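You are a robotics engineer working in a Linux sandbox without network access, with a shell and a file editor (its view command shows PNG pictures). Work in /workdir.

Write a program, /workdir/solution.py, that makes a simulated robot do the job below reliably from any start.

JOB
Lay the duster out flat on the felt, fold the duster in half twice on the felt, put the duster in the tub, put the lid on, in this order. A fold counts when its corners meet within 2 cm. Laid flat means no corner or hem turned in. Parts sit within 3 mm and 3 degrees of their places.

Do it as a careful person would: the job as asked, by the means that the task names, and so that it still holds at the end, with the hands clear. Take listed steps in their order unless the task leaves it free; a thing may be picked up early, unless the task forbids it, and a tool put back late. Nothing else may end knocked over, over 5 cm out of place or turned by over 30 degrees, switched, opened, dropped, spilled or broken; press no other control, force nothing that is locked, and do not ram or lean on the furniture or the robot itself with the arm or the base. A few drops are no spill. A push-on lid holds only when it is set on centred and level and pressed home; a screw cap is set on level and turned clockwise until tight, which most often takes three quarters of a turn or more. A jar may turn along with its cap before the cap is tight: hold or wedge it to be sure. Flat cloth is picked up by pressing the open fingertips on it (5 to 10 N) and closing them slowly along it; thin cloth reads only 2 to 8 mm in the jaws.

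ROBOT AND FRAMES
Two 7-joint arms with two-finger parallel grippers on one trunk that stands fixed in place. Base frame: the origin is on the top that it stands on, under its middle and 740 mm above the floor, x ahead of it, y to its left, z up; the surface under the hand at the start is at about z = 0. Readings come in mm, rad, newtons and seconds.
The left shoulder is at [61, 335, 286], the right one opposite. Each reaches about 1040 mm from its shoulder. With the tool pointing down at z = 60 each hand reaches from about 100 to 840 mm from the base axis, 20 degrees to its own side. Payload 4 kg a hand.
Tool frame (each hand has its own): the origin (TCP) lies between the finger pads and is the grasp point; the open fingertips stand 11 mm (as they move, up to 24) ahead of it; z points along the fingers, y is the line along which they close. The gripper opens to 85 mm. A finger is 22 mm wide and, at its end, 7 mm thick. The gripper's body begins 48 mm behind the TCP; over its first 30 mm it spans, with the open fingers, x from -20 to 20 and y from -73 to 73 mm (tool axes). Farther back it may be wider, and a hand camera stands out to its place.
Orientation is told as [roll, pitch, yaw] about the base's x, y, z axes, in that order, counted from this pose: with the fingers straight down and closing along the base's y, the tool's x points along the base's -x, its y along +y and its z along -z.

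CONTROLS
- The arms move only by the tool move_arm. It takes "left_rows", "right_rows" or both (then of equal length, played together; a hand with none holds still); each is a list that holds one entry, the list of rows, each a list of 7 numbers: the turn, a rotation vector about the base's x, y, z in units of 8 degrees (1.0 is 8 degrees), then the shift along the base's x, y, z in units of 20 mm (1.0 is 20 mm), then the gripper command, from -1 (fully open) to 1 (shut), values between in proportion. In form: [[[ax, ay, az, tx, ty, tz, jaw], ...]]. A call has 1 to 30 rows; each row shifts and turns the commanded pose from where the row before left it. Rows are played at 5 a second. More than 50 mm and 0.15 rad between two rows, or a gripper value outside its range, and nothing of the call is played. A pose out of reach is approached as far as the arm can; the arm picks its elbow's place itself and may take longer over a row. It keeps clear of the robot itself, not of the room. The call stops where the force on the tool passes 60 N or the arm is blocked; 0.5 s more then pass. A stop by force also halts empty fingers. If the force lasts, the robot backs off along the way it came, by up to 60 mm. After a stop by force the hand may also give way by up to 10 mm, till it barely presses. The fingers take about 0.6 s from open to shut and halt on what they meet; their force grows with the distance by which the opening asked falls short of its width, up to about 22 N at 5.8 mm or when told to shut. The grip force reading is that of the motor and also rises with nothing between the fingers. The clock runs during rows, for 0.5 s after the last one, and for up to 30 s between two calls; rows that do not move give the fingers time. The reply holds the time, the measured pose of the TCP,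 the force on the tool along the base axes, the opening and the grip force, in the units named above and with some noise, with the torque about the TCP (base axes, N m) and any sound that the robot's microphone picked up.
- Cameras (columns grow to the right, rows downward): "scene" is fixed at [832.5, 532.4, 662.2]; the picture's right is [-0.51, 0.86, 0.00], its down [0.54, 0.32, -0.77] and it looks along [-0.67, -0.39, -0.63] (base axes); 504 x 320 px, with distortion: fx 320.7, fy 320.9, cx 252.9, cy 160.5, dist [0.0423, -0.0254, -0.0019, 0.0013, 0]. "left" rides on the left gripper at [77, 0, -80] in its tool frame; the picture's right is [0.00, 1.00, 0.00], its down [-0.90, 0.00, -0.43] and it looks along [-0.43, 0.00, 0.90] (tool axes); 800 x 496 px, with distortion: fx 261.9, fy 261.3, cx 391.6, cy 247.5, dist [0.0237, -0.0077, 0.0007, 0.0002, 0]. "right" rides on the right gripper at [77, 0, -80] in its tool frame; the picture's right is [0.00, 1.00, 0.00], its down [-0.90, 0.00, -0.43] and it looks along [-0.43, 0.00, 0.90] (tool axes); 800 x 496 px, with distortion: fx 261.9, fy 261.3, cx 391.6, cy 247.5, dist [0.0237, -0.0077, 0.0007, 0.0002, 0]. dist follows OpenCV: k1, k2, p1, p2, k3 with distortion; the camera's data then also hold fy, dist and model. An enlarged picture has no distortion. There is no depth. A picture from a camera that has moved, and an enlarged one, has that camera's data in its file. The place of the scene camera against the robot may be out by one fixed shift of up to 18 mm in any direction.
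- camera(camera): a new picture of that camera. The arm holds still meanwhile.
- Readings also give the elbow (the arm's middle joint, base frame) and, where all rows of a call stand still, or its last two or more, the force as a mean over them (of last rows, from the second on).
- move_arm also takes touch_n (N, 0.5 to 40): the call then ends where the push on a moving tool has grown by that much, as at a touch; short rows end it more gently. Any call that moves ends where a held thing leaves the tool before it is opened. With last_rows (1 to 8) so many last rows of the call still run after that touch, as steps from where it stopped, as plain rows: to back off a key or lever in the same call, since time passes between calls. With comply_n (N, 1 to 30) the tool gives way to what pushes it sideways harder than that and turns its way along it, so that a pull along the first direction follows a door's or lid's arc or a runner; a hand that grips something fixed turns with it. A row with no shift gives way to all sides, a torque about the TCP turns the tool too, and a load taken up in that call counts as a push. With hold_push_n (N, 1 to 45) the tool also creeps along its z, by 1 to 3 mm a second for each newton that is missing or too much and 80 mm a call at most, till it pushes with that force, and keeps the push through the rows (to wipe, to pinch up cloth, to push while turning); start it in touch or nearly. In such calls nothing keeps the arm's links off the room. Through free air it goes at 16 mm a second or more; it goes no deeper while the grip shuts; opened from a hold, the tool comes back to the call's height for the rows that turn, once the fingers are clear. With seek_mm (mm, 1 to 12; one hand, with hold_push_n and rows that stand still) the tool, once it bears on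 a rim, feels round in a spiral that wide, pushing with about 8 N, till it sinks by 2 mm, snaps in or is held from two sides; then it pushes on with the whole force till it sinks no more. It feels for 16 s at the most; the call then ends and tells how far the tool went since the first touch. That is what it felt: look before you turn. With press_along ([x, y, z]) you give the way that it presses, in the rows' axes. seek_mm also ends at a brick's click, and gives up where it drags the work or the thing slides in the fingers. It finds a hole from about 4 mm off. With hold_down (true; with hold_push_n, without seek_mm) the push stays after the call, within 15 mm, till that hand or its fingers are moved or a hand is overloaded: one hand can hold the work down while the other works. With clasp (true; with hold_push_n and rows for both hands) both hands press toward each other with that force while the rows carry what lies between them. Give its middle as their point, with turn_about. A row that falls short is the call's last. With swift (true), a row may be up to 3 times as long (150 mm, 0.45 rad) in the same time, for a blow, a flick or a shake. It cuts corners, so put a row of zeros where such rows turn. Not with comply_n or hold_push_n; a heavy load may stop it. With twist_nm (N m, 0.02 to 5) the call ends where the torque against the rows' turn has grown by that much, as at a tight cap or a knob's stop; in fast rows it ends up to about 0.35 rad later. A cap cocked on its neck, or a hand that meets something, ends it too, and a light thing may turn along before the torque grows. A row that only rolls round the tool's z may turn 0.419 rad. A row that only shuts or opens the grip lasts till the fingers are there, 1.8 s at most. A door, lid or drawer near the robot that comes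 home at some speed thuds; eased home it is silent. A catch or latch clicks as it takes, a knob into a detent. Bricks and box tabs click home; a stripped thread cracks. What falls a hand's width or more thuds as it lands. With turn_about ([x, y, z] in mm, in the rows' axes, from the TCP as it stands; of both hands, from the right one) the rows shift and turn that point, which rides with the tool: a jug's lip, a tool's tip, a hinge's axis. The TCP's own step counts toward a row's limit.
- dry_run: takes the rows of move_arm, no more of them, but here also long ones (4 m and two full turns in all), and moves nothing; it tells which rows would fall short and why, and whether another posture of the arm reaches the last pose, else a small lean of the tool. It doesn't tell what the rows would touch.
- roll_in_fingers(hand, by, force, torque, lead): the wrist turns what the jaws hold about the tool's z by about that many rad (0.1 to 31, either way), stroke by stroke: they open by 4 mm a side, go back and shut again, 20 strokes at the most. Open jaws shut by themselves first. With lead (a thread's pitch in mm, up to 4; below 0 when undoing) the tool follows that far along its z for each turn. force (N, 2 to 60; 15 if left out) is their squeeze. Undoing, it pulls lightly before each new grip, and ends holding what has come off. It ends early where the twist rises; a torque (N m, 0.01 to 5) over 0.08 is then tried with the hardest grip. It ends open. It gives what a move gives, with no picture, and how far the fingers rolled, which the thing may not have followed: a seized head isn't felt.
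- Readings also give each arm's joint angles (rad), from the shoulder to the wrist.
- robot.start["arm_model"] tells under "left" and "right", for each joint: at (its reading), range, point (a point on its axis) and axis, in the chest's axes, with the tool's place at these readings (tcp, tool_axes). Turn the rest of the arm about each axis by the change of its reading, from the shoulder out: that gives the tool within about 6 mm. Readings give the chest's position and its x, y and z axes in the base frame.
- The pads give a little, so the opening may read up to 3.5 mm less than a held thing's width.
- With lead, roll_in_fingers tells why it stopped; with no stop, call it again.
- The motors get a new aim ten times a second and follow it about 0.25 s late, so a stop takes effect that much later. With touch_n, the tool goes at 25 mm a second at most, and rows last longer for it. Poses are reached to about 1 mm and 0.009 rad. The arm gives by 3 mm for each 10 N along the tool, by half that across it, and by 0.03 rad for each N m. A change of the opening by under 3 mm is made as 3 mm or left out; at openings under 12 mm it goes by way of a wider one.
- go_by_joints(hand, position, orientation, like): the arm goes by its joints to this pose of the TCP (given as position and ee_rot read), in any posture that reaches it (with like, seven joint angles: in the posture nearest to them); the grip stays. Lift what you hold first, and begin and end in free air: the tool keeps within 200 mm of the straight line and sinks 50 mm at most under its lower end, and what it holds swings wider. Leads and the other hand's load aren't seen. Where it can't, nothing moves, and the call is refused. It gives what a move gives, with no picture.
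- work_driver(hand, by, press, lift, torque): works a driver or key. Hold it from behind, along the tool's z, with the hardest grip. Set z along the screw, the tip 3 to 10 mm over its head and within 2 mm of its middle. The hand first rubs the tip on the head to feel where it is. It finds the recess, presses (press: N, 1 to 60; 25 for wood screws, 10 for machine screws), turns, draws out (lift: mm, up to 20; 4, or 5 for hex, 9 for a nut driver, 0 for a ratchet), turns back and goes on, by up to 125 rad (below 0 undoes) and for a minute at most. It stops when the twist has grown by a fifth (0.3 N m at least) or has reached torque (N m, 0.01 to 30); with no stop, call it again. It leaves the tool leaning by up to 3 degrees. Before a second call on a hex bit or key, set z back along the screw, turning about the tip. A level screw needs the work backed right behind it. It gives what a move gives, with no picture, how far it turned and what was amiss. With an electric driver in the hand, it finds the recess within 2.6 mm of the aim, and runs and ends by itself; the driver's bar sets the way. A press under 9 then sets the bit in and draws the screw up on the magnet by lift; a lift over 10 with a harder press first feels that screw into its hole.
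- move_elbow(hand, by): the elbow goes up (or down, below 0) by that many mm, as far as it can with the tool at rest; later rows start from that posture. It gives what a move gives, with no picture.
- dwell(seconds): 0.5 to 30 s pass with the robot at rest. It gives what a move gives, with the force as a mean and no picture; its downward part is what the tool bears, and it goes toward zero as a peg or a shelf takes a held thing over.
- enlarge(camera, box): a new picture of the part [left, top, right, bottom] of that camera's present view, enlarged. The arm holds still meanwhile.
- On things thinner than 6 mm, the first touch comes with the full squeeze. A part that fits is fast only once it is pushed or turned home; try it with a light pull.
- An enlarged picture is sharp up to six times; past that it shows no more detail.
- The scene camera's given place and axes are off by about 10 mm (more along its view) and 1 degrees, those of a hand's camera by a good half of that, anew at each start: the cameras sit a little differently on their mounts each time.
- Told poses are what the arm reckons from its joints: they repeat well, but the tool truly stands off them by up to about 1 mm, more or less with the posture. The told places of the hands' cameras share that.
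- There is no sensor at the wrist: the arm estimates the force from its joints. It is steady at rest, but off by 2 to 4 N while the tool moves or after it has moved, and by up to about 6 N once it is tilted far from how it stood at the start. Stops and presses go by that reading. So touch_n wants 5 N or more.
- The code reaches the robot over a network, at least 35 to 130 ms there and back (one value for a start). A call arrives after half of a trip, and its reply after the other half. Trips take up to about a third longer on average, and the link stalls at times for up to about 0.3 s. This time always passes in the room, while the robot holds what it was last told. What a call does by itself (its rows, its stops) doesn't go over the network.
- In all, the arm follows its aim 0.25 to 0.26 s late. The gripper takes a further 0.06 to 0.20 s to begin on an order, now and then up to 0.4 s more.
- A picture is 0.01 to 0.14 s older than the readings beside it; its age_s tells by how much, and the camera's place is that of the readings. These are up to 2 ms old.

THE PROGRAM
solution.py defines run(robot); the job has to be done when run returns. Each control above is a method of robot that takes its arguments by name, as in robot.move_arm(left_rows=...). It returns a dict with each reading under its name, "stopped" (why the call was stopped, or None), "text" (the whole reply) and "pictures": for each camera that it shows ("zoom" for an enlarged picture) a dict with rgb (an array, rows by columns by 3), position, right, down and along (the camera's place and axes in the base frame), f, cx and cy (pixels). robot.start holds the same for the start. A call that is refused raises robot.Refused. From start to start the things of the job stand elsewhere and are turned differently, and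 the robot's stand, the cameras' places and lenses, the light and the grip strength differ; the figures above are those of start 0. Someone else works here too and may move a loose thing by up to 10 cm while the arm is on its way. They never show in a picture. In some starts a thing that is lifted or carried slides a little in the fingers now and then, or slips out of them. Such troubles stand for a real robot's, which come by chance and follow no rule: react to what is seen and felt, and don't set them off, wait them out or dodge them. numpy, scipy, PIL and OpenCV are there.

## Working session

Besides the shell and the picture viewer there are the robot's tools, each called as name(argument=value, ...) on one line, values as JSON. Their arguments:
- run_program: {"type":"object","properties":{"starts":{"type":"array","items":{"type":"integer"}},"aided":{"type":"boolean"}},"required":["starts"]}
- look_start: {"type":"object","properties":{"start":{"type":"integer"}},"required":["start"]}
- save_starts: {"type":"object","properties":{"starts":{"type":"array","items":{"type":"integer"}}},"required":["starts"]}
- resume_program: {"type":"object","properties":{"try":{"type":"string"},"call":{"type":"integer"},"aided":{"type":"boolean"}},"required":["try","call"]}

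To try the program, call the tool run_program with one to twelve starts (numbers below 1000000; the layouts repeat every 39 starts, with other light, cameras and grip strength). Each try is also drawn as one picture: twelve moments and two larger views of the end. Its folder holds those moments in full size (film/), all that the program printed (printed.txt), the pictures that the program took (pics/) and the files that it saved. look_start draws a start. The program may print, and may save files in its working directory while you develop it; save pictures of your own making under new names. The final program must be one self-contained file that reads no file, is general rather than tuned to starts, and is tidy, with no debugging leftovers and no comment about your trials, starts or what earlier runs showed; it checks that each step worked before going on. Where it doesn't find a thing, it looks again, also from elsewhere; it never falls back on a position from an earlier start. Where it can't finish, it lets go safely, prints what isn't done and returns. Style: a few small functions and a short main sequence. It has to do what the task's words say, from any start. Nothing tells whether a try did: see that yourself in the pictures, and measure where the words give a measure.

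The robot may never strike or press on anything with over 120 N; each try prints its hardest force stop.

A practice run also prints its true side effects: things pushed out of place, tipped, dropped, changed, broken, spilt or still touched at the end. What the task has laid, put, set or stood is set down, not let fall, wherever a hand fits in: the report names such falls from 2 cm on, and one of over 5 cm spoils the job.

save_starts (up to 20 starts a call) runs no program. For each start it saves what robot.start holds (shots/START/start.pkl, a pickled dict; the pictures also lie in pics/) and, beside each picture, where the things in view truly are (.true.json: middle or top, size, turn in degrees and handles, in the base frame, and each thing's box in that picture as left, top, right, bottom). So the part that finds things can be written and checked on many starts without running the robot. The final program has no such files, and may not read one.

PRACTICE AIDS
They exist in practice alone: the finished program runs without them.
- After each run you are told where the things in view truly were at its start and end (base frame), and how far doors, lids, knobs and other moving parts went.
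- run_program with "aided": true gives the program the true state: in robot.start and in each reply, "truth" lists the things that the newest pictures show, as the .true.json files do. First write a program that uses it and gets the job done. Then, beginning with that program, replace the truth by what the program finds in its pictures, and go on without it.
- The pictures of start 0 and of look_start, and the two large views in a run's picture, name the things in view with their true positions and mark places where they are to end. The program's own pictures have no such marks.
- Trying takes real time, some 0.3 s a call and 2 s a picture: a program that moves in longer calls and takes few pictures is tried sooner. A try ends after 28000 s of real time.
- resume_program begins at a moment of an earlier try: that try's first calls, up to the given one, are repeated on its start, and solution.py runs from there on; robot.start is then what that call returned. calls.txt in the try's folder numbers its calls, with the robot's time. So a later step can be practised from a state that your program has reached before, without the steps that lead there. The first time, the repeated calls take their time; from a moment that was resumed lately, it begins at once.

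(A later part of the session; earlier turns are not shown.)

```bash
cd /workdir; wc -l src/*.py; cat src/a_head.py src/c_motion.py src/d_bench.py
```

```text
   64 src/a_head.py
  202 src/b_vision.py
  201 src/c_motion.py
  206 src/d_bench.py
  287 src/e_cloth.py
  162 src/f_fold.py
  243 src/f_tub.py
  110 src/z_dev.py
 1475 total
"""Spread the duster on the felt, fold it twice, put it in the tub and put the lid on.

Places and directions on the table are complex numbers (x + iy, mm, base frame); angles are in rad.
"""
from collections import namedtuple
from itertools import permutations, product

import cv2
import numpy as np
from scipy.ndimage import gaussian_filter1d, maximum_filter1d
from scipy.optimize import least_squares
from scipy.spatial.transform import Rotation

Square = namedtuple('Square', 'at axis side')
Kind = namedtuple('Kind', 'name side top edge_colour')  # edge_colour: RGB mix that rises on leaving it
Pose = namedtuple('Pose', 'at z yaw lean')  # of the shut fingertips; lean points the way they slant
Grip = namedtuple('Grip', 'at inward')  # middle between the open fingers; the line they close along
Corner = namedtuple('Corner', 'at inward angle blunt index')
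Lay = namedtuple('Lay', 'length run behind spots')  # what hangs; how far it is drawn; hands to its middle; (cost, middle, way)s
Move = namedtuple('Move', 'grips ahead lay')  # ahead points from the cloth to the side that it is held by

FELT = Kind('felt', 420, 0, (1, 0, -1))
TUB = Kind('tub', 190, 50, (0, 0, -1))
FULL_TUB = TUB._replace(name='tub with the duster')
LID = Kind('lid', 192, 10, (2, -2, 0))
SEATED_LID = LID._replace(top=53)
DUSTER_SIDE = 297
FELT_TO_WALL = 540
PATIENCE = 2400  # seconds for the work on the duster
QUARTERS = 1j ** np.arange(4)

HANDS = ('left', 'right')
OTHER = {'left': 'right', 'right': 'left'}
SHOULDER = {'left': 61 + 335j, 'right': 61 - 335j}
SHOULDER_Z, UPPER_ARM, FOREARM, WRIST_TO_TIP, TCP_TO_TIP, OPEN = 286, 421, 314, 333, 24, 85
MAST = -12 + 0j


class Hitch(Exception):
    """A step went wrong in a way that another try may mend."""


def unit(v):
    return v / abs(v)


def along(v, direction):
    return (v * np.conj(direction)).real


def xyz(at, z):
    return np.stack(np.broadcast_arrays(np.real(at), np.imag(at), z), -1).astype(float)


def grid(centre, half, step, axis=1):
    line = np.arange(-half, half + step / 2, step)
    return centre + axis * (line[None, :] + 1j * line[:, None])


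def outside(square, points):
    """How far the points lie outside the square; below zero inside it."""
    local = (points - square.at) / square.axis
    return np.maximum(abs(local.real), abs(local.imag)) - square.side / 2


# ---------------------------------------------------------------- arms

# Balls (x, y, height over the fingertips, radius) that cover a hand with its camera.
HAND_BALLS = np.array([(0, y * side, z, r) for y, z, r in ((20, 12, 10), (32, 50, 18), (44, 85, 20)) for side in (1, -1)]
                      + [(0, 0, z, 42) for z in (115, 165, 220, 275, 333)]
                      + [(-77, 0, 112, 24), (-60, 20, 195, 30), (-60, -20, 195, 30)], float)
MAST_BALLS = np.array([(-10, 0, 30, 46), (35, 0, 90, 26), (-20, 0, 90, 30), (-70, 0, 90, 26), (-110, 0, 90, 26)]
                      + [(-15 - 0.27 * z, 0, 100 + z, 20) for z in range(30, 700, 45)], float)
BASE_BALLS = np.array([(60, y, z, 48) for y in (330, -330) for z in range(30, 320, 55)], float)
JOINT_7_SENSE = {'left': -1, 'right': 1}
ANY_LEAN = [0j] + [size * np.exp(1j * way) for size in np.arange(0.15, 0.95, 0.15) for way in np.arange(12) * np.pi / 6]
SIDE_LEAN = 0.12 * np.array([0, 1, -1, 2, -2, 3, -3, 4, -4, 5, -5])
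OUT = 14  # the cost from which a pose or a plan is not tried


def tilt(lean):
    return Rotation.from_rotvec([lean.imag, -lean.real, 0])


def attitude(pose):
    return tilt(complex(pose.lean)) * Rotation.from_rotvec([0, 0, pose.yaw])


def backed_off(pose, distance):
    x, y, z = attitude(pose).apply([0, 0, distance])
    return pose._replace(at=pose.at + complex(x, y), z=pose.z + z)


def raised(poses, by):
    return {hand: pose._replace(z=pose.z + by) for hand, pose in poses.items()}


def between(a, b, share):
    return Pose(*(p + (q - p) * share for p, q in zip(a, b)))


def distance(a, b):
    return np.hypot(abs(b.at - a.at), b.z - a.z)


def bearing(hand, at):
    return np.angle(at - SHOULDER[hand])


def wound(hand, at, yaw):
    """The same yaw, wound so that it lies in the last joint's range."""
    return bearing(hand, at) - (bearing(hand, at) - yaw) % (2 * np.pi)


def arm_balls(hand, pose):
    """Balls that cover the hand and the arm with its elbow up, and how far the posture nears the arm's limits."""
    turn = attitude(pose).as_matrix()
    tip, shoulder = xyz(pose.at, pose.z), xyz(SHOULDER[hand], SHOULDER_Z)
    wrist = tip + turn[:, 2] * WRIST_TO_TIP
    out, span = complex(*(wrist - shoulder)[:2]), np.linalg.norm(wrist - shoulder)
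    rise = np.arctan2(wrist[2] - SHOULDER_Z, abs(out)) + np.arccos(
        np.clip((span ** 2 + UPPER_ARM ** 2 - FOREARM ** 2) / (2 * span * UPPER_ARM), -1, 1))
    elbow = shoulder + UPPER_ARM * xyz(unit(out) * np.cos(rise), np.sin(rise))
    bend = np.arccos((elbow - wrist) @ turn[:, 2] / np.linalg.norm(elbow - wrist))
    excess = [(span - 700) / 10, (300 - span) / 15, (bend - 1.85) / 0.06, (-UPPER_ARM * np.cos(rise) - 40) / 25,
              (abs(pose.yaw - np.angle(out) + np.pi) - 2.2) / 0.2, (abs(np.angle(out)) - 2.4) / 0.2]
    links = np.vstack([np.linspace(wrist, elbow, 6)[1:], np.linspace(elbow, shoulder, 7)[1:-1]])
    hand_part = np.c_[tip + HAND_BALLS[:, :3] @ turn.T, HAND_BALLS[:, 3]]
    return np.vstack([hand_part, np.c_[links, np.full(len(links), 46)]]), excess


def gap(a, b):
    return (np.linalg.norm(a[:, None, :3] - b[None, :, :3], axis=2) - a[:, None, 3] - b[None, :, 3]).min()


def crowding(poses):
    """The cost of the two arms being near each other or crossed."""
    if len(poses) < 2:
        return 0
    balls = [arm_balls(hand, pose)[0] for hand, pose in poses.items()]
    for arm in balls:
        arm[len(HAND_BALLS):, 3] += 20
    ways = {hand: pose.at - SHOULDER[hand] for hand, pose in poses.items()}
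    crossed = all(along(SHOULDER[OTHER[hand]] - SHOULDER[hand], 1j * way) * along(poses[OTHER[hand]].at - SHOULDER[hand], 1j * way) < 0
                  for hand, way in ways.items())
    return max(0, (25 - gap(*balls)) / 9) ** 2 + 8 * crossed


class Arms:
    """Moves the hands along paths: lists of {hand: Pose}."""

    def __init__(self, robot):
        self.robot, self.state = robot, robot.start
        self.jaws = {hand: OPEN for hand in HANDS}

    def pose(self, hand):
        turn = Rotation.from_euler('xyz', self.state[hand + '_ee_rot'])
        down = turn.apply([0, 0, -1])
        x, y, z = self.state[hand + '_position'] + TCP_TO_TIP * down
        lean = complex(*down[:2]) / np.sinc(np.arccos(np.clip(-down[2], -1, 1)) / np.pi)
        yaw = (tilt(lean).inv() * turn).as_rotvec()[2]
        near = bearing(hand, complex(x, y)) - np.pi + JOINT_7_SENSE[hand] * self.state[hand + '_joint angles'][6]
        return Pose(complex(x, y), z, near + np.angle(np.exp(1j * (yaw - near))), lean)

    def poses(self, hands=HANDS):
        return {hand: self.pose(hand) for hand in hands}

    def holds(self, hand):
        return self.jaws[hand] == 0 and self.state[hand + '_gripper_force'] > 3 and self.state[hand + '_opening'] > 0.7

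    def rows(self, path, step, turn):
        now, rows = self.poses({hand for stop in path for hand in stop}), {}
        for stop in path:
            goals = {**now, **stop}
            count = max(max(distance(a, b) / step, (abs(b.yaw - a.yaw) + abs(b.lean - a.lean)) / turn)
                        for a, b in zip(now.values(), goals.values()))
            for hand in now:
                poses = [between(now[hand], goals[hand], share) for share in np.linspace(0, 1, int(count) + 2)]
                places = np.array([xyz(*backed_off(pose, TCP_TO_TIP)[:2]) for pose in poses])
                turns = [(attitude(b) * attitude(a).inv()).as_rotvec(degrees=True) for a, b in zip(poses, poses[1:])]
                rows.setdefault(hand, []).extend(
                    np.r_[t / 8, shift / 20, 1 - 2 * self.jaws[hand] / OPEN].tolist() for t, shift in zip(turns, np.diff(places, axis=0)))
            now = goals
        return rows

    def can_follow(self, path):
        for coarse in (1, 2, 4, 8):
            rows = self.rows(path, 120 * coarse, 0.5 * coarse)
            if max(map(len, rows.values())) <= 30:
                break
        try:
            reply = self.robot.dry_run(**{hand + '_rows': [some] for hand, some in rows.items()})
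        except self.robot.Refused:
            return False
        return not any('fall short' in key for key in reply)

    def play(self, rows, **options):
        """Plays the rows; tells why they were stopped, if they were."""
        for first in range(0, max(map(len, rows.values())), 30):
            self.state = self.robot.move_arm(**{hand + '_rows': [some[first:first + 30]] for hand, some in rows.items()}, **options)
            if self.state['stopped']:
                return self.state['stopped']

    def follow(self, path, step=40):
        """Follows the path to its end; cloth that only settles in the fingers does not end it."""
        holders = [hand for hand in HANDS if self.holds(hand)]
        stopped = self.play(self.rows(path, step, 0.14))
        if not all(map(self.holds, holders)):
            raise Hitch('the duster slipped out of the fingers')
        if stopped and holders and 'left the tool' in stopped:
            hand = holders[0]
            now, stops = self.pose(hand), [stop[hand] for stop in path if hand in stop]
            detours = [distance(a, now) + distance(now, b) - distance(a, b) for a, b in zip(stops, stops[1:])] + [10]
            return self.follow(path[(np.argmin(detours) + 1) % len(detours):], step)
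        for hand, goal in path[-1].items():
            pose = self.pose(hand)
            if stopped or abs(pose.at - goal.at) > 8 or abs(pose.z - goal.z) > 15 or abs(pose.yaw - goal.yaw) > 0.1:
                raise Hitch(f'the {hand} hand did not get there: {stopped}')

    def feel(self, path, step, force):
        """Follows the path until a hand feels this force; tells whether it did."""
        return bool(self.play(self.rows(path, step, 0.14), touch_n=force))

    def set_jaws(self, hands, opening):
        self.jaws.update({hand: opening for hand in hands})
        self.play({hand: [[0] * 6 + [1 - 2 * opening / OPEN]] * 2 for hand in hands})

    def rub(self, shifts, opening, force, settle):
        """Presses the fingertips down and slowly sets the jaws, while each hand shifts as given."""
        change = max(abs(self.jaws[hand] - opening) for hand in shifts)
        rows, count = {}, int(change // 4.5) + 1 if change else 8
        for hand, shift in shifts.items():
            widths = np.r_[[self.jaws[hand]] * settle, np.linspace(self.jaws[hand], opening, count + 1)[1:], [opening] * 2]
            steps = np.r_[[0] * settle, [shift / count] * count, 0, 0] + 0.12 * (-1) ** np.arange(len(widths))
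            rows[hand] = [[0, 0, 0, s.real / 20, s.imag / 20, 0, 1 - 2 * w / OPEN] for s, w in zip(steps + 0j, widths)]
            self.jaws[hand] = opening
        self.play(rows, hold_push_n=force)

    def right_elbows(self, hands):
        for hand in hands:
            wrist = backed_off(self.pose(hand), WRIST_TO_TIP).at
            elbow = complex(*self.state[hand + '_elbow'][:2])
            if abs(along(elbow - SHOULDER[hand], 1j * unit(wrist - SHOULDER[hand]))) > 90:
                try:
                    self.state = self.robot.move_elbow(hand=hand, by=150)
                except self.robot.Refused:
                    pass


def air_way(hand, start, goal, height, swing):
    """Up to the height, across (in a swing round the shoulder, or straight) and down."""
    a, b = (pose._replace(z=max(pose.z, height)) for pose in (start, goal))
    way = [between(a, b, share) for share in np.linspace(0, 1, 4)]
    if swing:
        arc = np.exp(np.linspace(np.log(a.at - SHOULDER[hand]), np.log(b.at - SHOULDER[hand]), 4))
        way = [pose._replace(at=SHOULDER[hand] + at) for pose, at in zip(way, arc)]
    return way + [goal]


def air_paths(now, goals):
    """Paths through the air, the plainest first: the hands together, then one after the other."""
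    for orders in ([None], list(permutations(goals)) * (len(goals) > 1)):
        for height, order, swings in product((130, 300), orders, product((False, True), repeat=len(goals))):
            legs = {hand: air_way(hand, now[hand], goals[hand], height, swing) for hand, swing in zip(goals, swings)}
            yield [{hand: pose} for hand in order for pose in legs[hand]] if order else [dict(zip(legs, stop)) for stop in zip(*legs.values())]


# ---------------------------------------------------------------- the workplace

class Bench:
    """What is known of the table and the things on it, and the hands that work there."""

    def __init__(self, robot):
        self.robot, self.arms = robot, Arms(robot)
        self.random = np.random.default_rng(0)
        self.mounts, self.creeps, self.last_held = {}, {}, []
        self.felt = self.tub = self.lid = self.wall = self.duster = self.middle = self.view = self.drape = self.hem = None

    def has_time(self):
        self.arms.state = self.robot.dwell(seconds=0.5)
        return self.arms.state['t'] < PATIENCE

    def strain(self, hand, pose):
        """The cost of a pose, from the arm's limits and from nearness to things; 0 is easy."""
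        balls, excess = arm_balls(hand, pose)
        at, z, radius = balls[:, 0] + 1j * balls[:, 1], balls[:, 2], balls[:, 3]
        gaps = [gap(balls, MAST_BALLS) - 10, gap(balls[:len(HAND_BALLS)], BASE_BALLS) - 10, (z - radius)[4:].min(),
                FELT_TO_WALL - 50 - (along(at - self.felt.at, self.wall) + radius).max()]
        for thing, top in ((self.tub, TUB.top), (self.lid, LID.top)):
            if thing and outside(thing, pose.at) > -55:
                gaps.append((np.hypot(np.maximum(outside(thing, at), 0), np.maximum(z - top, 0)) - radius).min() - 14)
        return sum(max(0, e) ** 2 for e in excess + [(12 - g) / 5 for g in gaps])

    def stance(self, hand, pose, leans=ANY_LEAN, back=0):
        """(cost, pose) for the easiest of these leans, added to the pose's own and then backed off along the tool."""
        best = np.inf, pose
        for lean in leans:
            if abs(lean) ** 2 * 6 >= best[0]:
                break
            leant = backed_off(pose._replace(lean=pose.lean + lean), back)
            best = min(best, (abs(lean) ** 2 * 6 + self.strain(hand, leant), leant), key=cost_of)
        return best

    def trouble(self, path):
        """The worst strain and crowding on the way along the path."""
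        now, worst = self.arms.poses(), 0
        for stop in path:
            goal = {**now, **stop}
            for share in (0.34, 0.67, 1) if goal != now else ():
                poses = {hand: between(now[hand], goal[hand], share) for hand in HANDS}
                worst = max(worst, crowding(poses) + sum(self.strain(hand, poses[hand]) for hand in stop))
            now = goal
        return worst

    def travel(self, goals):
        """Takes the hands through the air to these poses, by a way that is clear of the room and the robot."""
        now, found = self.arms.poses(), []
        if max(self.strain(hand, goal) for hand, goal in goals.items()) > 2 * OUT:
            raise Hitch('there is no room for the arm')
        bound = max(crowding({**now, **ends}) + sum(self.strain(hand, ends[hand]) for hand in goals) for ends in (now, goals))
        for path in air_paths(now, goals):
            cost = self.trouble(path) - bound
            if cost > 1:
                found.append((cost, path))
            elif self.arms.can_follow(path):
                break
        else:
            path = next((path for cost, path in sorted(found, key=cost_of)[:5] if cost < OUT and self.arms.can_follow(path)), None)
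            if not path:
                raise Hitch('no clear way for the ' + ' and '.join(goals) + ' arm')
        self.arms.follow(path)
        self.arms.right_elbows(goals)

    def resting(self, hand, busy):
        """A pose for this hand that is out of the way of the other one's poses."""
        now, taken = self.arms.pose(hand), np.vstack([arm_balls(OTHER[hand], pose)[0] for pose in busy])

        def cost(pose):
            strain = max(self.strain(hand, stop) for stop in air_way(hand, now, pose, 130, True)[1:])
            apart = gap(arm_balls(hand, pose)[0], taken)
            return strain + abs(pose.at - now.at) / 300 - min(abs(pose.at - busy[0].at), 450) / 60 - min(apart, 150) / 15
        places = SHOULDER[hand] + 380 * np.exp(1j * np.radians(np.arange(-105, 106, 15)))
        return min([Pose(at, 230, bearing(hand, at) - np.pi, 0j) for at in places] + [now] * int(now.z > 150), key=cost)

    def go(self, goals, then=()):
        """Takes hands to their goals, and an idle hand out of the way of these and of the path that follows."""
        for idle in set(HANDS) - set(goals):
            rest = self.resting(idle, [stop[OTHER[idle]] for stop in (goals, *then)])
            if rest != self.arms.pose(idle):
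                goals = {**goals, idle: rest}
        try:
            self.travel(goals)
        except Hitch:
            for hand in HANDS:
                self.travel({hand: self.resting(hand, [self.arms.pose(OTHER[hand])] + [goals.get(OTHER[hand])] * (OTHER[hand] in goals))})
            self.travel(goals)

    def outlooks(self, at, back, hands=HANDS, axis=None):
        """(cost, hand, pose) for looking down on a place, the best first."""
        found = []
        for hand, way in product(hands, (axis or self.felt.axis) * QUARTERS):
            yaw = wound(hand, at, np.angle(way))
            cost, pose = self.stance(hand, Pose(at + way * (300 - back) / 3.5, 0, yaw, 0j), back=back)
            x, y, _ = attitude(pose).apply([-77, 0, 104])
            cost += (abs(pose.at + complex(x, y) - at) / 80) ** 2 + abs(yaw - self.arms.pose(hand).yaw) / 4
            found.append((cost + abs(at - SHOULDER[hand]) / 500 + (hand not in self.mounts), hand, pose))
        return sorted(found, key=cost_of)

    def picture(self, camera, close=False):
        if close:
            picture = self.robot.enlarge(camera=camera, box=[140, 0, 660, 322])['pictures']['zoom']
        else:
            picture = self.robot.camera(camera=camera)['pictures'][camera]
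        return View(picture, self.mounts.get(camera, np.zeros(6)))

    def view_from(self, outlooks, close=True):
        """A picture from the first of these outlooks that a hand gets to."""
        for _, hand, pose in outlooks[:4]:
            self.arms.jaws[hand] = OPEN
            try:
                self.go({hand: pose})
            except Hitch:
                continue
            self.view = self.picture(hand, close)
            return self.view
        raise Hitch('no hand gets to look there')

    def all_views(self):
        return [self.picture(camera) for camera in ('scene',) + HANDS]

    def calibrate(self, hand):
        """Finds the felt exactly, and how the hand's camera sits on its mount, from views of the felt's edges."""
        views, outlooks = [], self.outlooks(self.felt.at, 380, [hand])
        ordered = sorted(outlooks[:3], key=lambda outlook: outlook[2].yaw)
        if abs(ordered[0][2].yaw - self.arms.pose(hand).yaw) > abs(ordered[-1][2].yaw - self.arms.pose(hand).yaw):
            ordered.reverse()
        for outlook in ordered:
            try:
                views.append(self.view_from([outlook], close=False))
            except Hitch:
                continue
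        felt = len(views) > 1 and search(views, FELT, self.felt.at, 120)
        felt = felt and refine(views, FELT, felt, calibrate=True)
        if not felt:
            raise Hitch('the felt is not seen from above')
        self.felt, self.mounts[hand] = felt, views[0].mount
        return views

    def look_down(self, at, back, axis=None):
        """A close view of the place from above, by a calibrated camera."""
        hand = self.outlooks(at, back, axis=axis)[0][1]
        if hand not in self.mounts:
            self.calibrate(hand)
        return self.view_from(self.outlooks(at, back, [hand], axis))

    def measure(self, kind, guess):
        """The tub's or the lid's exact place, looked for near the guess and then all over the table."""
        for _ in range(4):
            if guess:
                view = self.look_down(guess.at, 235 + kind.top, guess.axis)
                seen = search([view], kind, guess.at, 130)
                exact = seen and abs(seen.at - guess.at) < 30 and refine([view], kind, seen)
                if exact and abs(exact.side - kind.side) < 9:
                    return exact
            guess = guess and seen or search(self.all_views(), kind, self.felt.at, 550)
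        raise Hitch(f'the {kind.name} is not to be seen')

    def outline(self):
        """The duster's outline from above; it is looked for where it was last and then all over the table."""
        for _ in range(5):
            ring = duster_ring([self.look_down(self.duster, 300)], self.duster, 330, 1.2, self.felt, self.tub)
            if ring is not None and abs(ring.mean() - self.duster) < 70:
                self.duster = ring.mean()
                return ring
            if ring is None:
                ring = duster_ring(self.all_views(), self.felt.at, 650, 4, self.felt, self.tub)
            self.duster = self.felt.at + 300 * self.random.normal(size=2) @ [1, 1j] if ring is None else ring.mean()
        raise Hitch('the duster is not to be seen')


def cost_of(entry):
    return entry[0]


def survey(bench):
    """Looks for the things, and where one is missed, again with the cameras higher up and turned."""
    for turn in (0.6, -0.6, 1.2, 0):
        try:
            return find_things(bench)
        except Hitch:
            bench.arms.play(bench.arms.rows([{hand: pose._replace(z=330, yaw=bearing(hand, pose.at) - np.pi + turn)
                                              for hand, pose in bench.arms.poses().items()}], 40, 0.14))
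    find_things(bench)


def find_things(bench):
    """Finds the felt, the wall, the tub, the lid and the duster."""
    views = bench.all_views()
    felt = bench.felt = search(views, FELT, 300, 700)
    if not felt:
        raise Hitch('the felt is not to be seen')
    tub, lid = search(views, TUB, felt.at, 450), search(views, LID, felt.at, 550)
    # The felt lies at the table's front edge, so nothing stands beyond that side; the wall is opposite.
    standing = np.array([MAST, *SHOULDER.values()] + [thing.at for thing in (tub, lid) if thing]) - felt.at
    bench.wall = -min(felt.axis * QUARTERS, key=lambda way: along(standing, way).max())
    views += bench.calibrate(bench.outlooks((tub or felt).at, 285)[0][1])
    bench.tub = bench.measure(TUB, tub)
    bench.lid = bench.measure(LID, search(views, LID, felt.at, 550))
    ring = duster_ring(views, felt.at, 650, 4, bench.felt, bench.tub)
    bench.duster = felt.at if ring is None else ring.mean()
    plan_lays(bench)
```

View /workdir/view/m.png

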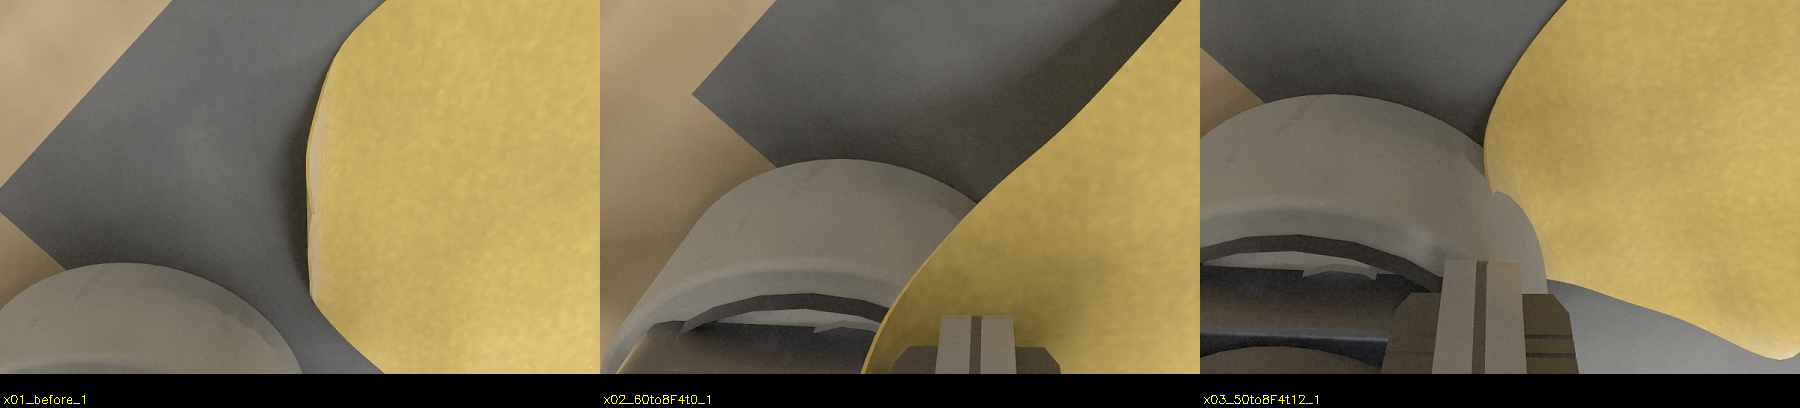

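```bash
cd /workdir; cat src/e_cloth.py src/f_fold.py
```

```text
# ---------------------------------------------------------------- pinching and laying cloth

def middle_of(poses):
    return np.mean([pose.at for pose in poses.values()])


def stances(bench, poses):
    """(cost, poses) with the leans that the arms need; near the table a hand's two fingers stay level."""
    cost, leant = 0, {}
    for hand, pose in poses.items():
        way, inward = np.exp(1j * pose.yaw), middle_of(poses) - pose.at
        splay = way * along(inward, way) / (abs(inward) + 1) * max(0, 100 - abs(inward)) / 800
        strain, leant[hand] = bench.stance(hand, pose._replace(lean=splay), ANY_LEAN if pose.z > 40 else SIDE_LEAN * way)
        cost += strain
    return cost + crowding(leant), leant


def touching(poses):
    """The poses shifted so that the lower edges of leaning fingertips touch where their middles were."""
    return {hand: pose._replace(at=pose.at + 9 * pose.lean / max(abs(pose.lean), 0.2)) for hand, pose in poses.items()}


def pinch_stances(bench, grips):
    """(cost, poses) for every way to share the grips out among the hands, the best first."""
    found = []
    for hands, sides in product(permutations(HANDS, len(grips)), product((1j, -1j), repeat=len(grips))):
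        cost, poses = stances(bench, {hand: Pose(grip.at, 0, wound(hand, grip.at, np.angle(grip.inward * side)), 0j)
                                      for hand, grip, side in zip(hands, grips, sides)})
        found.append((cost, touching(poses)))
    return sorted(found, key=cost_of)


def clutter(bench, points, overhang=-20):
    """The cost of cloth lying at these points, off the felt or against other things."""
    gaps = [overhang - outside(bench.felt, points), outside(bench.tub, points) - 20, outside(bench.lid, points) - 12]
    gaps += [abs(points - post) - 66 for post in (MAST, *SHOULDER.values())]
    return sum((max(0, -gap.min()) / 11) ** 2 for gap in gaps)


def rectangle(length, width):
    ring = np.exp(2j * np.pi * np.arange(48) / 48)
    ring /= np.maximum(abs(ring.real), abs(ring.imag))
    return (ring.real * length + 1j * ring.imag * width) / 2


def lay_plans(bench, held, ahead, lay, limit=OUT):
    """(cost, way, path) for hanging the cloth over a spot's far end (4 stops) and drawing it down; the best first."""
    middle, height, plans = middle_of(held), max(pose.z for pose in held.values()), []
    high = lay.length + 45
    for spot_cost, centre, way in lay.spots:
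        end, turn = centre + way * lay.behind, np.angle(way / ahead)
        across = end - way * lay.run - middle
        stops = [(middle + across * share, turn * share, max(z * high, min(height, high)))
                 for share, z in ((0, 0.45), (0.3, 0.9), (0.65, 1), (1, 1))]
        stops += [(end + way * s, turn, z) for s, z in ((-lay.run, high - 35), (80 - lay.run, high - 70), (35 + high / 2 - lay.run, high / 2 - 20),
                                                        (high - lay.run - 15, 30), (10, 14), (0, 2))]
        base, worst, path = spot_cost + abs(turn) / 3 + abs(across) / 800, 0, []
        for at, angle, z in reversed(stops):
            if base + worst >= limit:
                break
            cost, poses = stances(bench, {hand: Pose(at + (pose.at - middle) * np.exp(1j * angle), z, pose.yaw + angle, 0j)
                                          for hand, pose in held.items()})
            worst, path = max(worst, cost), [poses] + path
        if base + worst < limit:
            plans.append((base + worst, way, path))
            limit = min(limit, base + worst + 2)
    return sorted(plans, key=cost_of)


def best_move(bench, moves):
    """Of (cost, move)s the one that costs least with the arms' strain, its pinching poses and the path after them."""
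    limit, best = 3 * OUT, None
    for doubt, move in sorted(moves, key=cost_of):
        for cost, poses in pinch_stances(bench, move.grips) if doubt < limit else ():
            if cost < OUT:
                for lay_cost, _, path in lay_plans(bench, poses, move.ahead, move.lay, min(OUT, 2 * (limit - doubt) - cost))[:1]:
                    limit, best = doubt + (cost + lay_cost) / 2, (move, poses, path)
    if not best:
        raise Hitch('the duster lies out of reach')
    return best


def hover(bench, poses, widths, then, ring=None):
    """Takes the open fingers over their places; with a ring, sees that the duster still lies so."""
    bench.arms.jaws.update(zip(poses, widths))
    bench.go({hand: backed_off(pose, 70) for hand, pose in poses.items()}, then)
    if ring is not None and not all(still_there(bench.picture(hand), ring, pose.at, 10) for hand, pose in poses.items()):
        raise Hitch('the duster has been moved')


def pinch(bench, poses, force, creeps=(0, 0), pauses=()):
    """Presses the hovering fingers on the cloth and shuts them, each hand creeping as given meanwhile."""
    arms, width = bench.arms, max(bench.arms.jaws[hand] for hand in poses)
    arms.follow([{hand: backed_off(pose, 22) for hand, pose in poses.items()}], 20)
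    arms.feel([{hand: backed_off(pose, 1) for hand, pose in poses.items()}], 5, 8)
    for wide, narrow in zip((width, *pauses), (*pauses, 0)):
        arms.rub({hand: creep * (wide - narrow) / width for hand, creep in zip(poses, creeps)}, narrow, force, 6 * (wide == width))
    bench.creeps = {hand: creep / np.exp(1j * poses[hand].yaw) for hand, creep in zip(poses, creeps)}
    if not all(map(arms.holds, poses)):
        wipe_off(bench, width + 6)
        raise Hitch('the pinch took nothing')


def hang(bench, hands, ahead, lay):
    """Carries the cloth to where it hangs ready to be laid; returns the way that it will be drawn and that path."""
    for _, way, path in lay_plans(bench, bench.arms.poses(hands), ahead, lay, 2 * OUT)[:6]:
        if bench.arms.can_follow(path):
            bench.arms.follow(path[:4])
            bench.duster = middle_of(path[-1]) - way * lay.behind
            return way, path[4:]
    raise Hitch('there is no way to lay the duster from this hold')


def wipe_off(bench, width):
    """Lets go of a pinch on the table: the fingers press and wipe back the way they crept as they open."""
    arms = bench.arms
    held = arms.poses(bench.creeps)
    bench.last_held = [pose.at for pose in held.values()]
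    arms.rub({hand: -1.47 * bench.creeps[hand] * np.exp(1j * pose.yaw) for hand, pose in held.items()}, width, 5, 3)
    arms.follow([raised(arms.poses(held), 70)], 25)


def set_down(bench):
    """After a hitch: lowers what is still held, on the felt if it can, lets go of it and lifts the hands."""
    arms = bench.arms
    held = arms.poses([hand for hand in HANDS if arms.holds(hand)])
    if held and max(pose.z for pose in held.values()) > 40:
        over_felt = {hand: pose._replace(at=pose.at + bench.middle - middle_of(held), z=60) for hand, pose in held.items()}
        try:
            bench.go(stances(bench, over_felt)[1])
        except Hitch:
            pass
        arms.feel([{hand: arms.pose(hand)._replace(z=10) for hand in held}], 20, 10)
        bench.duster = middle_of(arms.poses(held))
    for hand in HANDS:
        arms.set_jaws([hand], max(arms.jaws[hand], 45))
        if arms.pose(hand).z < 90:
            arms.play(arms.rows([{hand: arms.pose(hand)._replace(z=100)}], 25, 0.14))


def felt_spots(bench, length, width, onward):
    """The best (cost, middle, way)s for cloth of this size on the felt; onward(middle, way) costs the next step."""
    spots, shape = [], rectangle(length, width)
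    room = (FELT.side - width) / 2 - 12
    for way in bench.felt.axis * np.exp(2j * np.pi * np.arange(24) / 24):
        fits = sorted([(clutter(bench, middle + way * shape) + abs(middle - bench.middle) / 400, middle)
                       for middle in grid(bench.felt.at, room, room / 4, bench.felt.axis).ravel()], key=cost_of)
        spots += [(cost, middle, way) for cost, middle in fits if cost < fits[0][0] + 1]
    spots = sorted(spots, key=cost_of)
    spots = [spot for spot in spots if spot[0] < spots[0][0] + 4]
    spots = sorted([(cost + onward(middle, way), middle, way) for cost, middle, way in spots[::len(spots) // 150 + 1]], key=cost_of)
    kept = []
    for cost, middle, way in spots:
        if not any(abs(way - other) < 0.3 and abs(middle - near) < 45 for _, near, other in kept):
            kept.append((cost - spots[0][0], middle, way))
    return kept[:16]


# ---------------------------------------------------------------- spreading the duster

CORNER_WIDTH = 38


def corner_grip(corner):
    return Grip(corner.at + corner.inward * np.clip(29 - corner.blunt, 18, 27), corner.inward)


def plan_lays(bench):
    """Plans how the duster is laid on the felt: from one corner, and from a hem so that two hands reach another hem."""
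    def regrip(middle, way):
        for extra, hem in ((0, -way), (1, 1j * way), (1, -1j * way)):
            outward = hem * unit(1 + np.array([1j, -1j]))
            yield extra + pinch_stances(bench, [Grip(middle + 178 * out, -out) for out in outward])[0][0] / 2

    def onward(middle, way):
        costs = regrip(middle, way)
        tail = next(costs)
        return tail if tail < 1.5 else min(tail, *costs)
    bench.middle = bench.felt.at
    bench.hem = Lay(262, 307, 112, felt_spots(bench, DUSTER_SIDE, DUSTER_SIDE, onward))
    bench.middle = bench.hem.spots[0][1]
    kite = np.r_[np.linspace(-230, 200, 12), 100j, -100j]
    drapes = [(clutter(bench, bench.middle + way * kite, 15) / 2, bench.middle, way)
              for way in bench.felt.axis * np.exp(2j * np.pi * np.arange(12) / 12)]
    bench.drape = Lay(380, 425, 168, sorted(drapes, key=cost_of))


def falseness(corner):
    """How little this looks like one of the duster's own corners, lying open."""
    return min(abs(corner.angle - np.pi / 2) / 0.25 + max(0, corner.blunt - 3) / 3, 5)


def spreading_moves(ring, drape, hem, last_held):
    """(doubt, move)s: both ends of a straight side for two hands; a corner or any point of the outline for one."""
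    corners, moves = corners_of(ring), []
    for a, b, stray in sides_of(ring, corners):
        length = abs(b.at - a.at)
        if 190 < length < 315:
            lesser, greater = sorted(map(falseness, (a, b)))
            doubt = lesser + greater / 2 + max(0, 290 - length) / 40 + stray / 12
            doubt += 2 * sum(abs(corner.at - at) < 75 for corner in (a, b) for at in last_held) * (len(last_held) - 1)
            moves.append((doubt, Move([corner_grip(a), corner_grip(b)], -1j * unit(b.at - a.at), hem)))
    for corner in corners:
        doubt = 7 + max(0, corner.angle - 1.7) / 0.3 + max(0, corner.blunt) / 8 - abs(corner.at - ring.mean()) / 150
        moves.append((doubt, Move([corner_grip(corner)], -corner.inward, drape)))
    for point, inward in zip(ring[::25], 1j * unit(np.roll(ring, -8) - np.roll(ring, 8))[::25]):
        moves.append((12, Move([Grip(point + 24 * inward, inward)], -inward, drape)))
    return moves


def stretch(bench, sure):
    """Draws the hands apart until the cloth between them is taut: by a little where it is sure to be a whole hem."""
    arms = bench.arms

    def apart(by):
        held = arms.poses()
        return [{hand: pose._replace(at=pose.at + by / 2 * unit(pose.at - middle_of(held))) for hand, pose in held.items()}]

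    def span():
        return abs(arms.pose('left').at - arms.pose('right').at)
    arms.follow(apart(np.clip(234 - span(), 5, 12) if sure else 4), 3)
    if not sure and arms.feel(apart(max(300 - span(), 10)), 2, 3.5):
        arms.follow(apart(-5))


def spread(bench, ring, moves):
    """One round of lifting the duster and laying it down again."""
    nearly_flat = area(ring) > 0.89 * DUSTER_SIDE ** 2
    move, poses, path = best_move(bench, moves)
    hands = list(poses)
    hover(bench, poses, [CORNER_WIDTH] * 2, path, ring if nearly_flat else None)
    pinch(bench, poses, 6, [grip.inward * (CORNER_WIDTH / 2 - 2) for grip in move.grips])
    way, path = hang(bench, hands, move.ahead, move.lay)
    if len(hands) == 2:
        stretch(bench, nearly_flat and abs(move.grips[0].at - move.grips[1].at) > 238)
        _, path = hang(bench, hands, way, move.lay)
    bench.arms.follow(path, 25)
    wipe_off(bench, CORNER_WIDTH + 6)


def smooth(bench, ring):
    """Presses on both ends of each hem that two hands reach, and pulls it straight."""
    arms, quad = bench.arms, quad_of(ring)
    spots = quad + 26 * unit(ring.mean() - quad)
    for ends in zip(spots, np.roll(spots, -1)):
        way = unit(ends[1] - ends[0])
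        cost, poses = min((stances(bench, {hand: Pose(at, 0, wound(hand, at, np.angle(way * turn)), 0j) for hand, at, turn in zip(hands, ends, turns)})
                           for hands, turns in product(permutations(HANDS), product(QUARTERS, repeat=2))), key=cost_of)
        if cost < OUT / 2:
            hover(bench, poses, (0, 0), (), ring)
            arms.follow([{hand: backed_off(pose, 16) for hand, pose in poses.items()}], 20)
            arms.feel([poses], 5, 6)
            arms.rub(dict(zip(poses, (-12 * way, 12 * way))), 0, 6, 4)
            arms.follow([raised(arms.poses(), 60)], 25)


def lies_flat(bench, ring):
    """Whether the duster lies open on the felt, with four pointed corners and straight hems."""
    quad = quad_of(ring)
    tips = [tip_toward(ring, unit(corner - ring.mean())) for corner in quad]
    return (area(ring) > 0.925 * DUSTER_SIDE ** 2 and outside(bench.felt, ring).max() < 0
            and all(reach > 194 and narrow < 28 and 26 < wide < 52 for reach, narrow, wide in tips)
            and all(stray < 13 for _, _, stray in sides_of(ring, corners_of(ring))))


def flatten(bench, ring):
    """Lays the duster out, beginning with this outline, until it lies flat; returns its outline then."""
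    best = stale = 0
    while bench.has_time():
        try:
            ring = bench.outline() if ring is None else ring
            if lies_flat(bench, ring):
                smooth(bench, ring)
                ring = bench.outline()
                if lies_flat(bench, ring):
                    return ring
            best, stale = (area(ring), 0) if area(ring) > best + 1000 else (best, stale + 1)
            moves = spreading_moves(ring, bench.drape, bench.hem, bench.last_held)
            if stale > 5:
                moves, best = [entry for entry in moves if entry[1].lay is bench.drape], 0
            spread(bench, ring, [(doubt + bench.random.normal(0, 0.4), move) for doubt, move in moves])
        except Hitch:
            set_down(bench)
        ring = None
    raise Hitch('the duster does not come to lie flat')


# ---------------------------------------------------------------- folding

HALF = DUSTER_SIDE / 2
FOLD_LAY = ((-215, 160), (-205, 125), (-140, 100), (-75, 65), (-25, 28), (0, 11))  # (ahead of the end, height)s
CREASE_WIDTH, RIDGE_WIDTH = 46, 56


def carried(held, to, turn, z):
    """The hands' poses after they are taken together to that middle and height, and turned about it."""
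    spin, level = np.exp(1j * turn), np.mean([pose.z for pose in held.values()])
    return {hand: Pose(to + (pose.at - middle_of(held)) * spin, z + pose.z - level, pose.yaw + turn, pose.lean * spin)
            for hand, pose in held.items()}


def steady_stances(bench, stops, limit):
    """(cost, first poses) with one sideways lean for each hand that serves at all the stops."""
    cost, leans = 0, {}
    for hand in stops[0]:
        best = limit, 0
        for lean in SIDE_LEAN:
            worst = 40 * lean ** 2
            for pose in (stop[hand] for stop in stops):
                if worst < best[0]:
                    worst = max(worst, 40 * lean ** 2 + bench.strain(hand, pose._replace(lean=pose.lean + lean * np.exp(1j * pose.yaw))))
            best = min(best, (worst, lean), key=cost_of)
        cost, leans[hand] = cost + best[0], best[1]
        if cost >= limit:
            return np.inf, None
    leant = [{hand: pose._replace(lean=pose.lean + leans[hand] * np.exp(1j * pose.yaw)) for hand, pose in stop.items()} for stop in stops]
    cost += max(map(crowding, leant))
    return (cost, leant[0]) if cost < limit else (np.inf, None)


def holds_of(grips):
    """Every way to share two grips out among the hands; near each other, they lean apart."""
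    apart = grips[1].at - grips[0].at
    splays = np.array([1, -1]) * unit(apart) * max(0, 170 - abs(apart)) / 600
    for hands, sides in product(permutations(HANDS), product((1j, -1j), repeat=2)):
        yield {hand: Pose(grip.at, 0, wound(hand, grip.at, np.angle(grip.inward * side)), splay)
               for hand, grip, side, splay in zip(hands, grips, sides, splays)}


def fold_path(held, ahead, middle, way):
    """Lifts a crease, and draws it down that way so that the halves lie on each other with their middle there."""
    end, turn = middle + way * 62, np.angle(way / ahead)
    start, (run, top) = middle_of(held), FOLD_LAY[0]
    rise = [carried(held, start + (end + way * run - start) * share, turn * share, z) for share, z in ((0, 100), (0, top), (0.5, top))]
    return rise + [carried(held, end + way * s, turn, z) for s, z in FOLD_LAY]


def fold_cost(bench, held, ahead, middle, way, limit):
    """(cost, pinching poses) for a fold by this hold."""
    path = fold_path(held, ahead, middle, way)
    cost, poses = steady_stances(bench, [held, path[-1], path[3]], limit)
    return cost + abs(np.angle(way / ahead)) / 2 + abs(middle - 45 * way - middle_of(held)) / 400, poses


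def best_fold(bench, creases, spots):
    """The pinching poses, the side that they face, and the spot for the easiest fold along one of these creases."""
    best, limit = None, 2 * OUT
    holds = [(held, grips[0].inward * side) for grips in creases for held in holds_of(grips) for side in (1, -1)
             if steady_stances(bench, [held], OUT)[0] < OUT]
    for (spot_cost, middle, way), (held, ahead) in product(spots, holds):
        if spot_cost < limit and along(way, ahead) > -0.1:
            cost, poses = fold_cost(bench, held, ahead, middle, way, min(OUT, limit - spot_cost))
            if spot_cost + cost < limit:
                best, limit = (touching(poses), ahead, middle, way), spot_cost + cost
    if not best:
        raise Hitch('the hands do not reach to fold the duster')
    return best


def fold_spots(bench, width, onward):
    """(cost, middle, way)s on the felt for a folded duster of this width; onward(middle, way) costs the next step."""
    spots, shape, trail = [], rectangle(HALF + 20, width + 10), np.linspace(-0.5j, 0.5j, 7) * width - 140
    for way in bench.felt.axis * np.exp(2j * np.pi * np.arange(12) / 12):
        for middle in grid(bench.felt.at, 105, 52.5, bench.felt.axis).ravel():
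            cost = clutter(bench, middle + way * shape, -10) + clutter(bench, middle + way * trail, 30) / 8
            if cost < 3:
                spots.append((cost + onward(middle, way), middle, way))
    return sorted(spots, key=cost_of)


def second_fold_cost(bench, middle, way):
    best = OUT
    for held in holds_of([Grip(middle + side * 60 * way, 1j * way) for side in (1, -1)]):
        for ahead, shift in product((1j * way, -1j * way), (0, -60)):
            best = min(best, fold_cost(bench, held, ahead, middle + shift * ahead, ahead, best)[0])
    return best


def facing(ring, way):
    """The outline's corners, beginning with the side that faces that way."""
    quad = quad_of(ring)
    return np.roll(quad, -np.argmax(along(quad + np.roll(quad, -1), way)))


def lay_crease(bench, held, ahead, middle, way):
    path, bench.duster = fold_path(held, ahead, middle, way), middle
    bench.arms.follow(path[:4], 25)
    bench.arms.follow(path[4:], 20)
    bench.arms.set_jaws(HANDS, 18)
    bench.arms.follow([raised(bench.arms.poses(), 70)], 25)


def as_reached(bench, poses):
    return {hand: pose._replace(at=bench.arms.pose(hand).at) for hand, pose in poses.items()}


def fold_once(bench, ring):
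    """Lifts the flat duster by the middles of two hems and lays it down double; returns the way to its crease."""
    quad = quad_of(ring)
    middles, creases = (quad + np.roll(quad, -1)) / 2, []
    for a, b in (middles[::2], middles[1::2]):
        across = unit(b - a)
        creases.append([Grip(a + 18 * across, 1j * across), Grip(b - 18 * across, 1j * across)])
    poses, *lay = best_fold(bench, creases, fold_spots(bench, DUSTER_SIDE, lambda *spot: second_fold_cost(bench, *spot)))
    hover(bench, poses, [CREASE_WIDTH] * 2, fold_path(poses, *lay), ring)
    pinch(bench, poses, 7)
    lay_crease(bench, as_reached(bench, poses), *lay)
    return lay[-1]


def take_ridge(bench, poses):
    """Pinches the folded edge and lifts it, which raises both layers as a ridge between the other hand's fingers."""
    arms, (at_hems, at_fold) = bench.arms, poses
    held = {at_hems: backed_off(poses[at_hems], 5)}
    arms.follow([held], 20)
    pinch(bench, {at_fold: poses[at_fold]}, 7)
    lifter, inward = as_reached(bench, poses)[at_fold], unit(poses[at_hems].at - poses[at_fold].at)
    arms.follow([{at_fold: lifter._replace(at=lifter.at + 4 * inward, z=40)}], 15)
    arms.set_jaws([at_hems], 14)
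    held[at_fold] = lifter._replace(z=16)
    arms.follow([held], 15)
    arms.set_jaws([at_hems], 0)
    if not arms.holds(at_hems):
        raise Hitch('the ridge was missed')
    held[at_fold] = held[at_fold]._replace(at=lifter.at - 2 * inward)
    return held


def fold_again(bench, ring, to_crease):
    """Lifts the doubled duster across its middle and lays it down fourfold; returns the way to the new crease."""
    quad = facing(ring, -to_crease)
    across, hems = 1j * unit(quad[1] - quad[0]), quad[:2].mean()
    fold = hems + across * along(quad[2:].mean() - hems, across)
    crease = [Grip(hems + 18 * across, 1j * across), Grip(fold - 8 * across, 1j * across)]
    spots = fold_spots(bench, HALF, lambda middle, way: stowing_plan(bench, Grip(middle + 52 * way, -way), ROUGH_LEANS)[0])
    poses, *lay = best_fold(bench, [crease], spots)
    hover(bench, poses, (RIDGE_WIDTH, CREASE_WIDTH), fold_path(poses, *lay), ring)
    lay_crease(bench, take_ridge(bench, poses), *lay)
    return lay[-1]


def is_folded(bench, ring, to_crease, width):
    """Whether the duster lies on the felt as a neat oblong; a layer that is askew or short makes another stand out."""
    quad = facing(ring, to_crease)
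    local = (ring - quad[:2].mean()) / (1j * unit(quad[1] - quad[0]))
    return (HALF - 12 < local.real.max() < HALF + 12 and width - 14 < np.ptp(local.imag) < width + 16
            and area(ring) > 0.9 * HALF * width and outside(bench.felt, ring).max() < 5)
```

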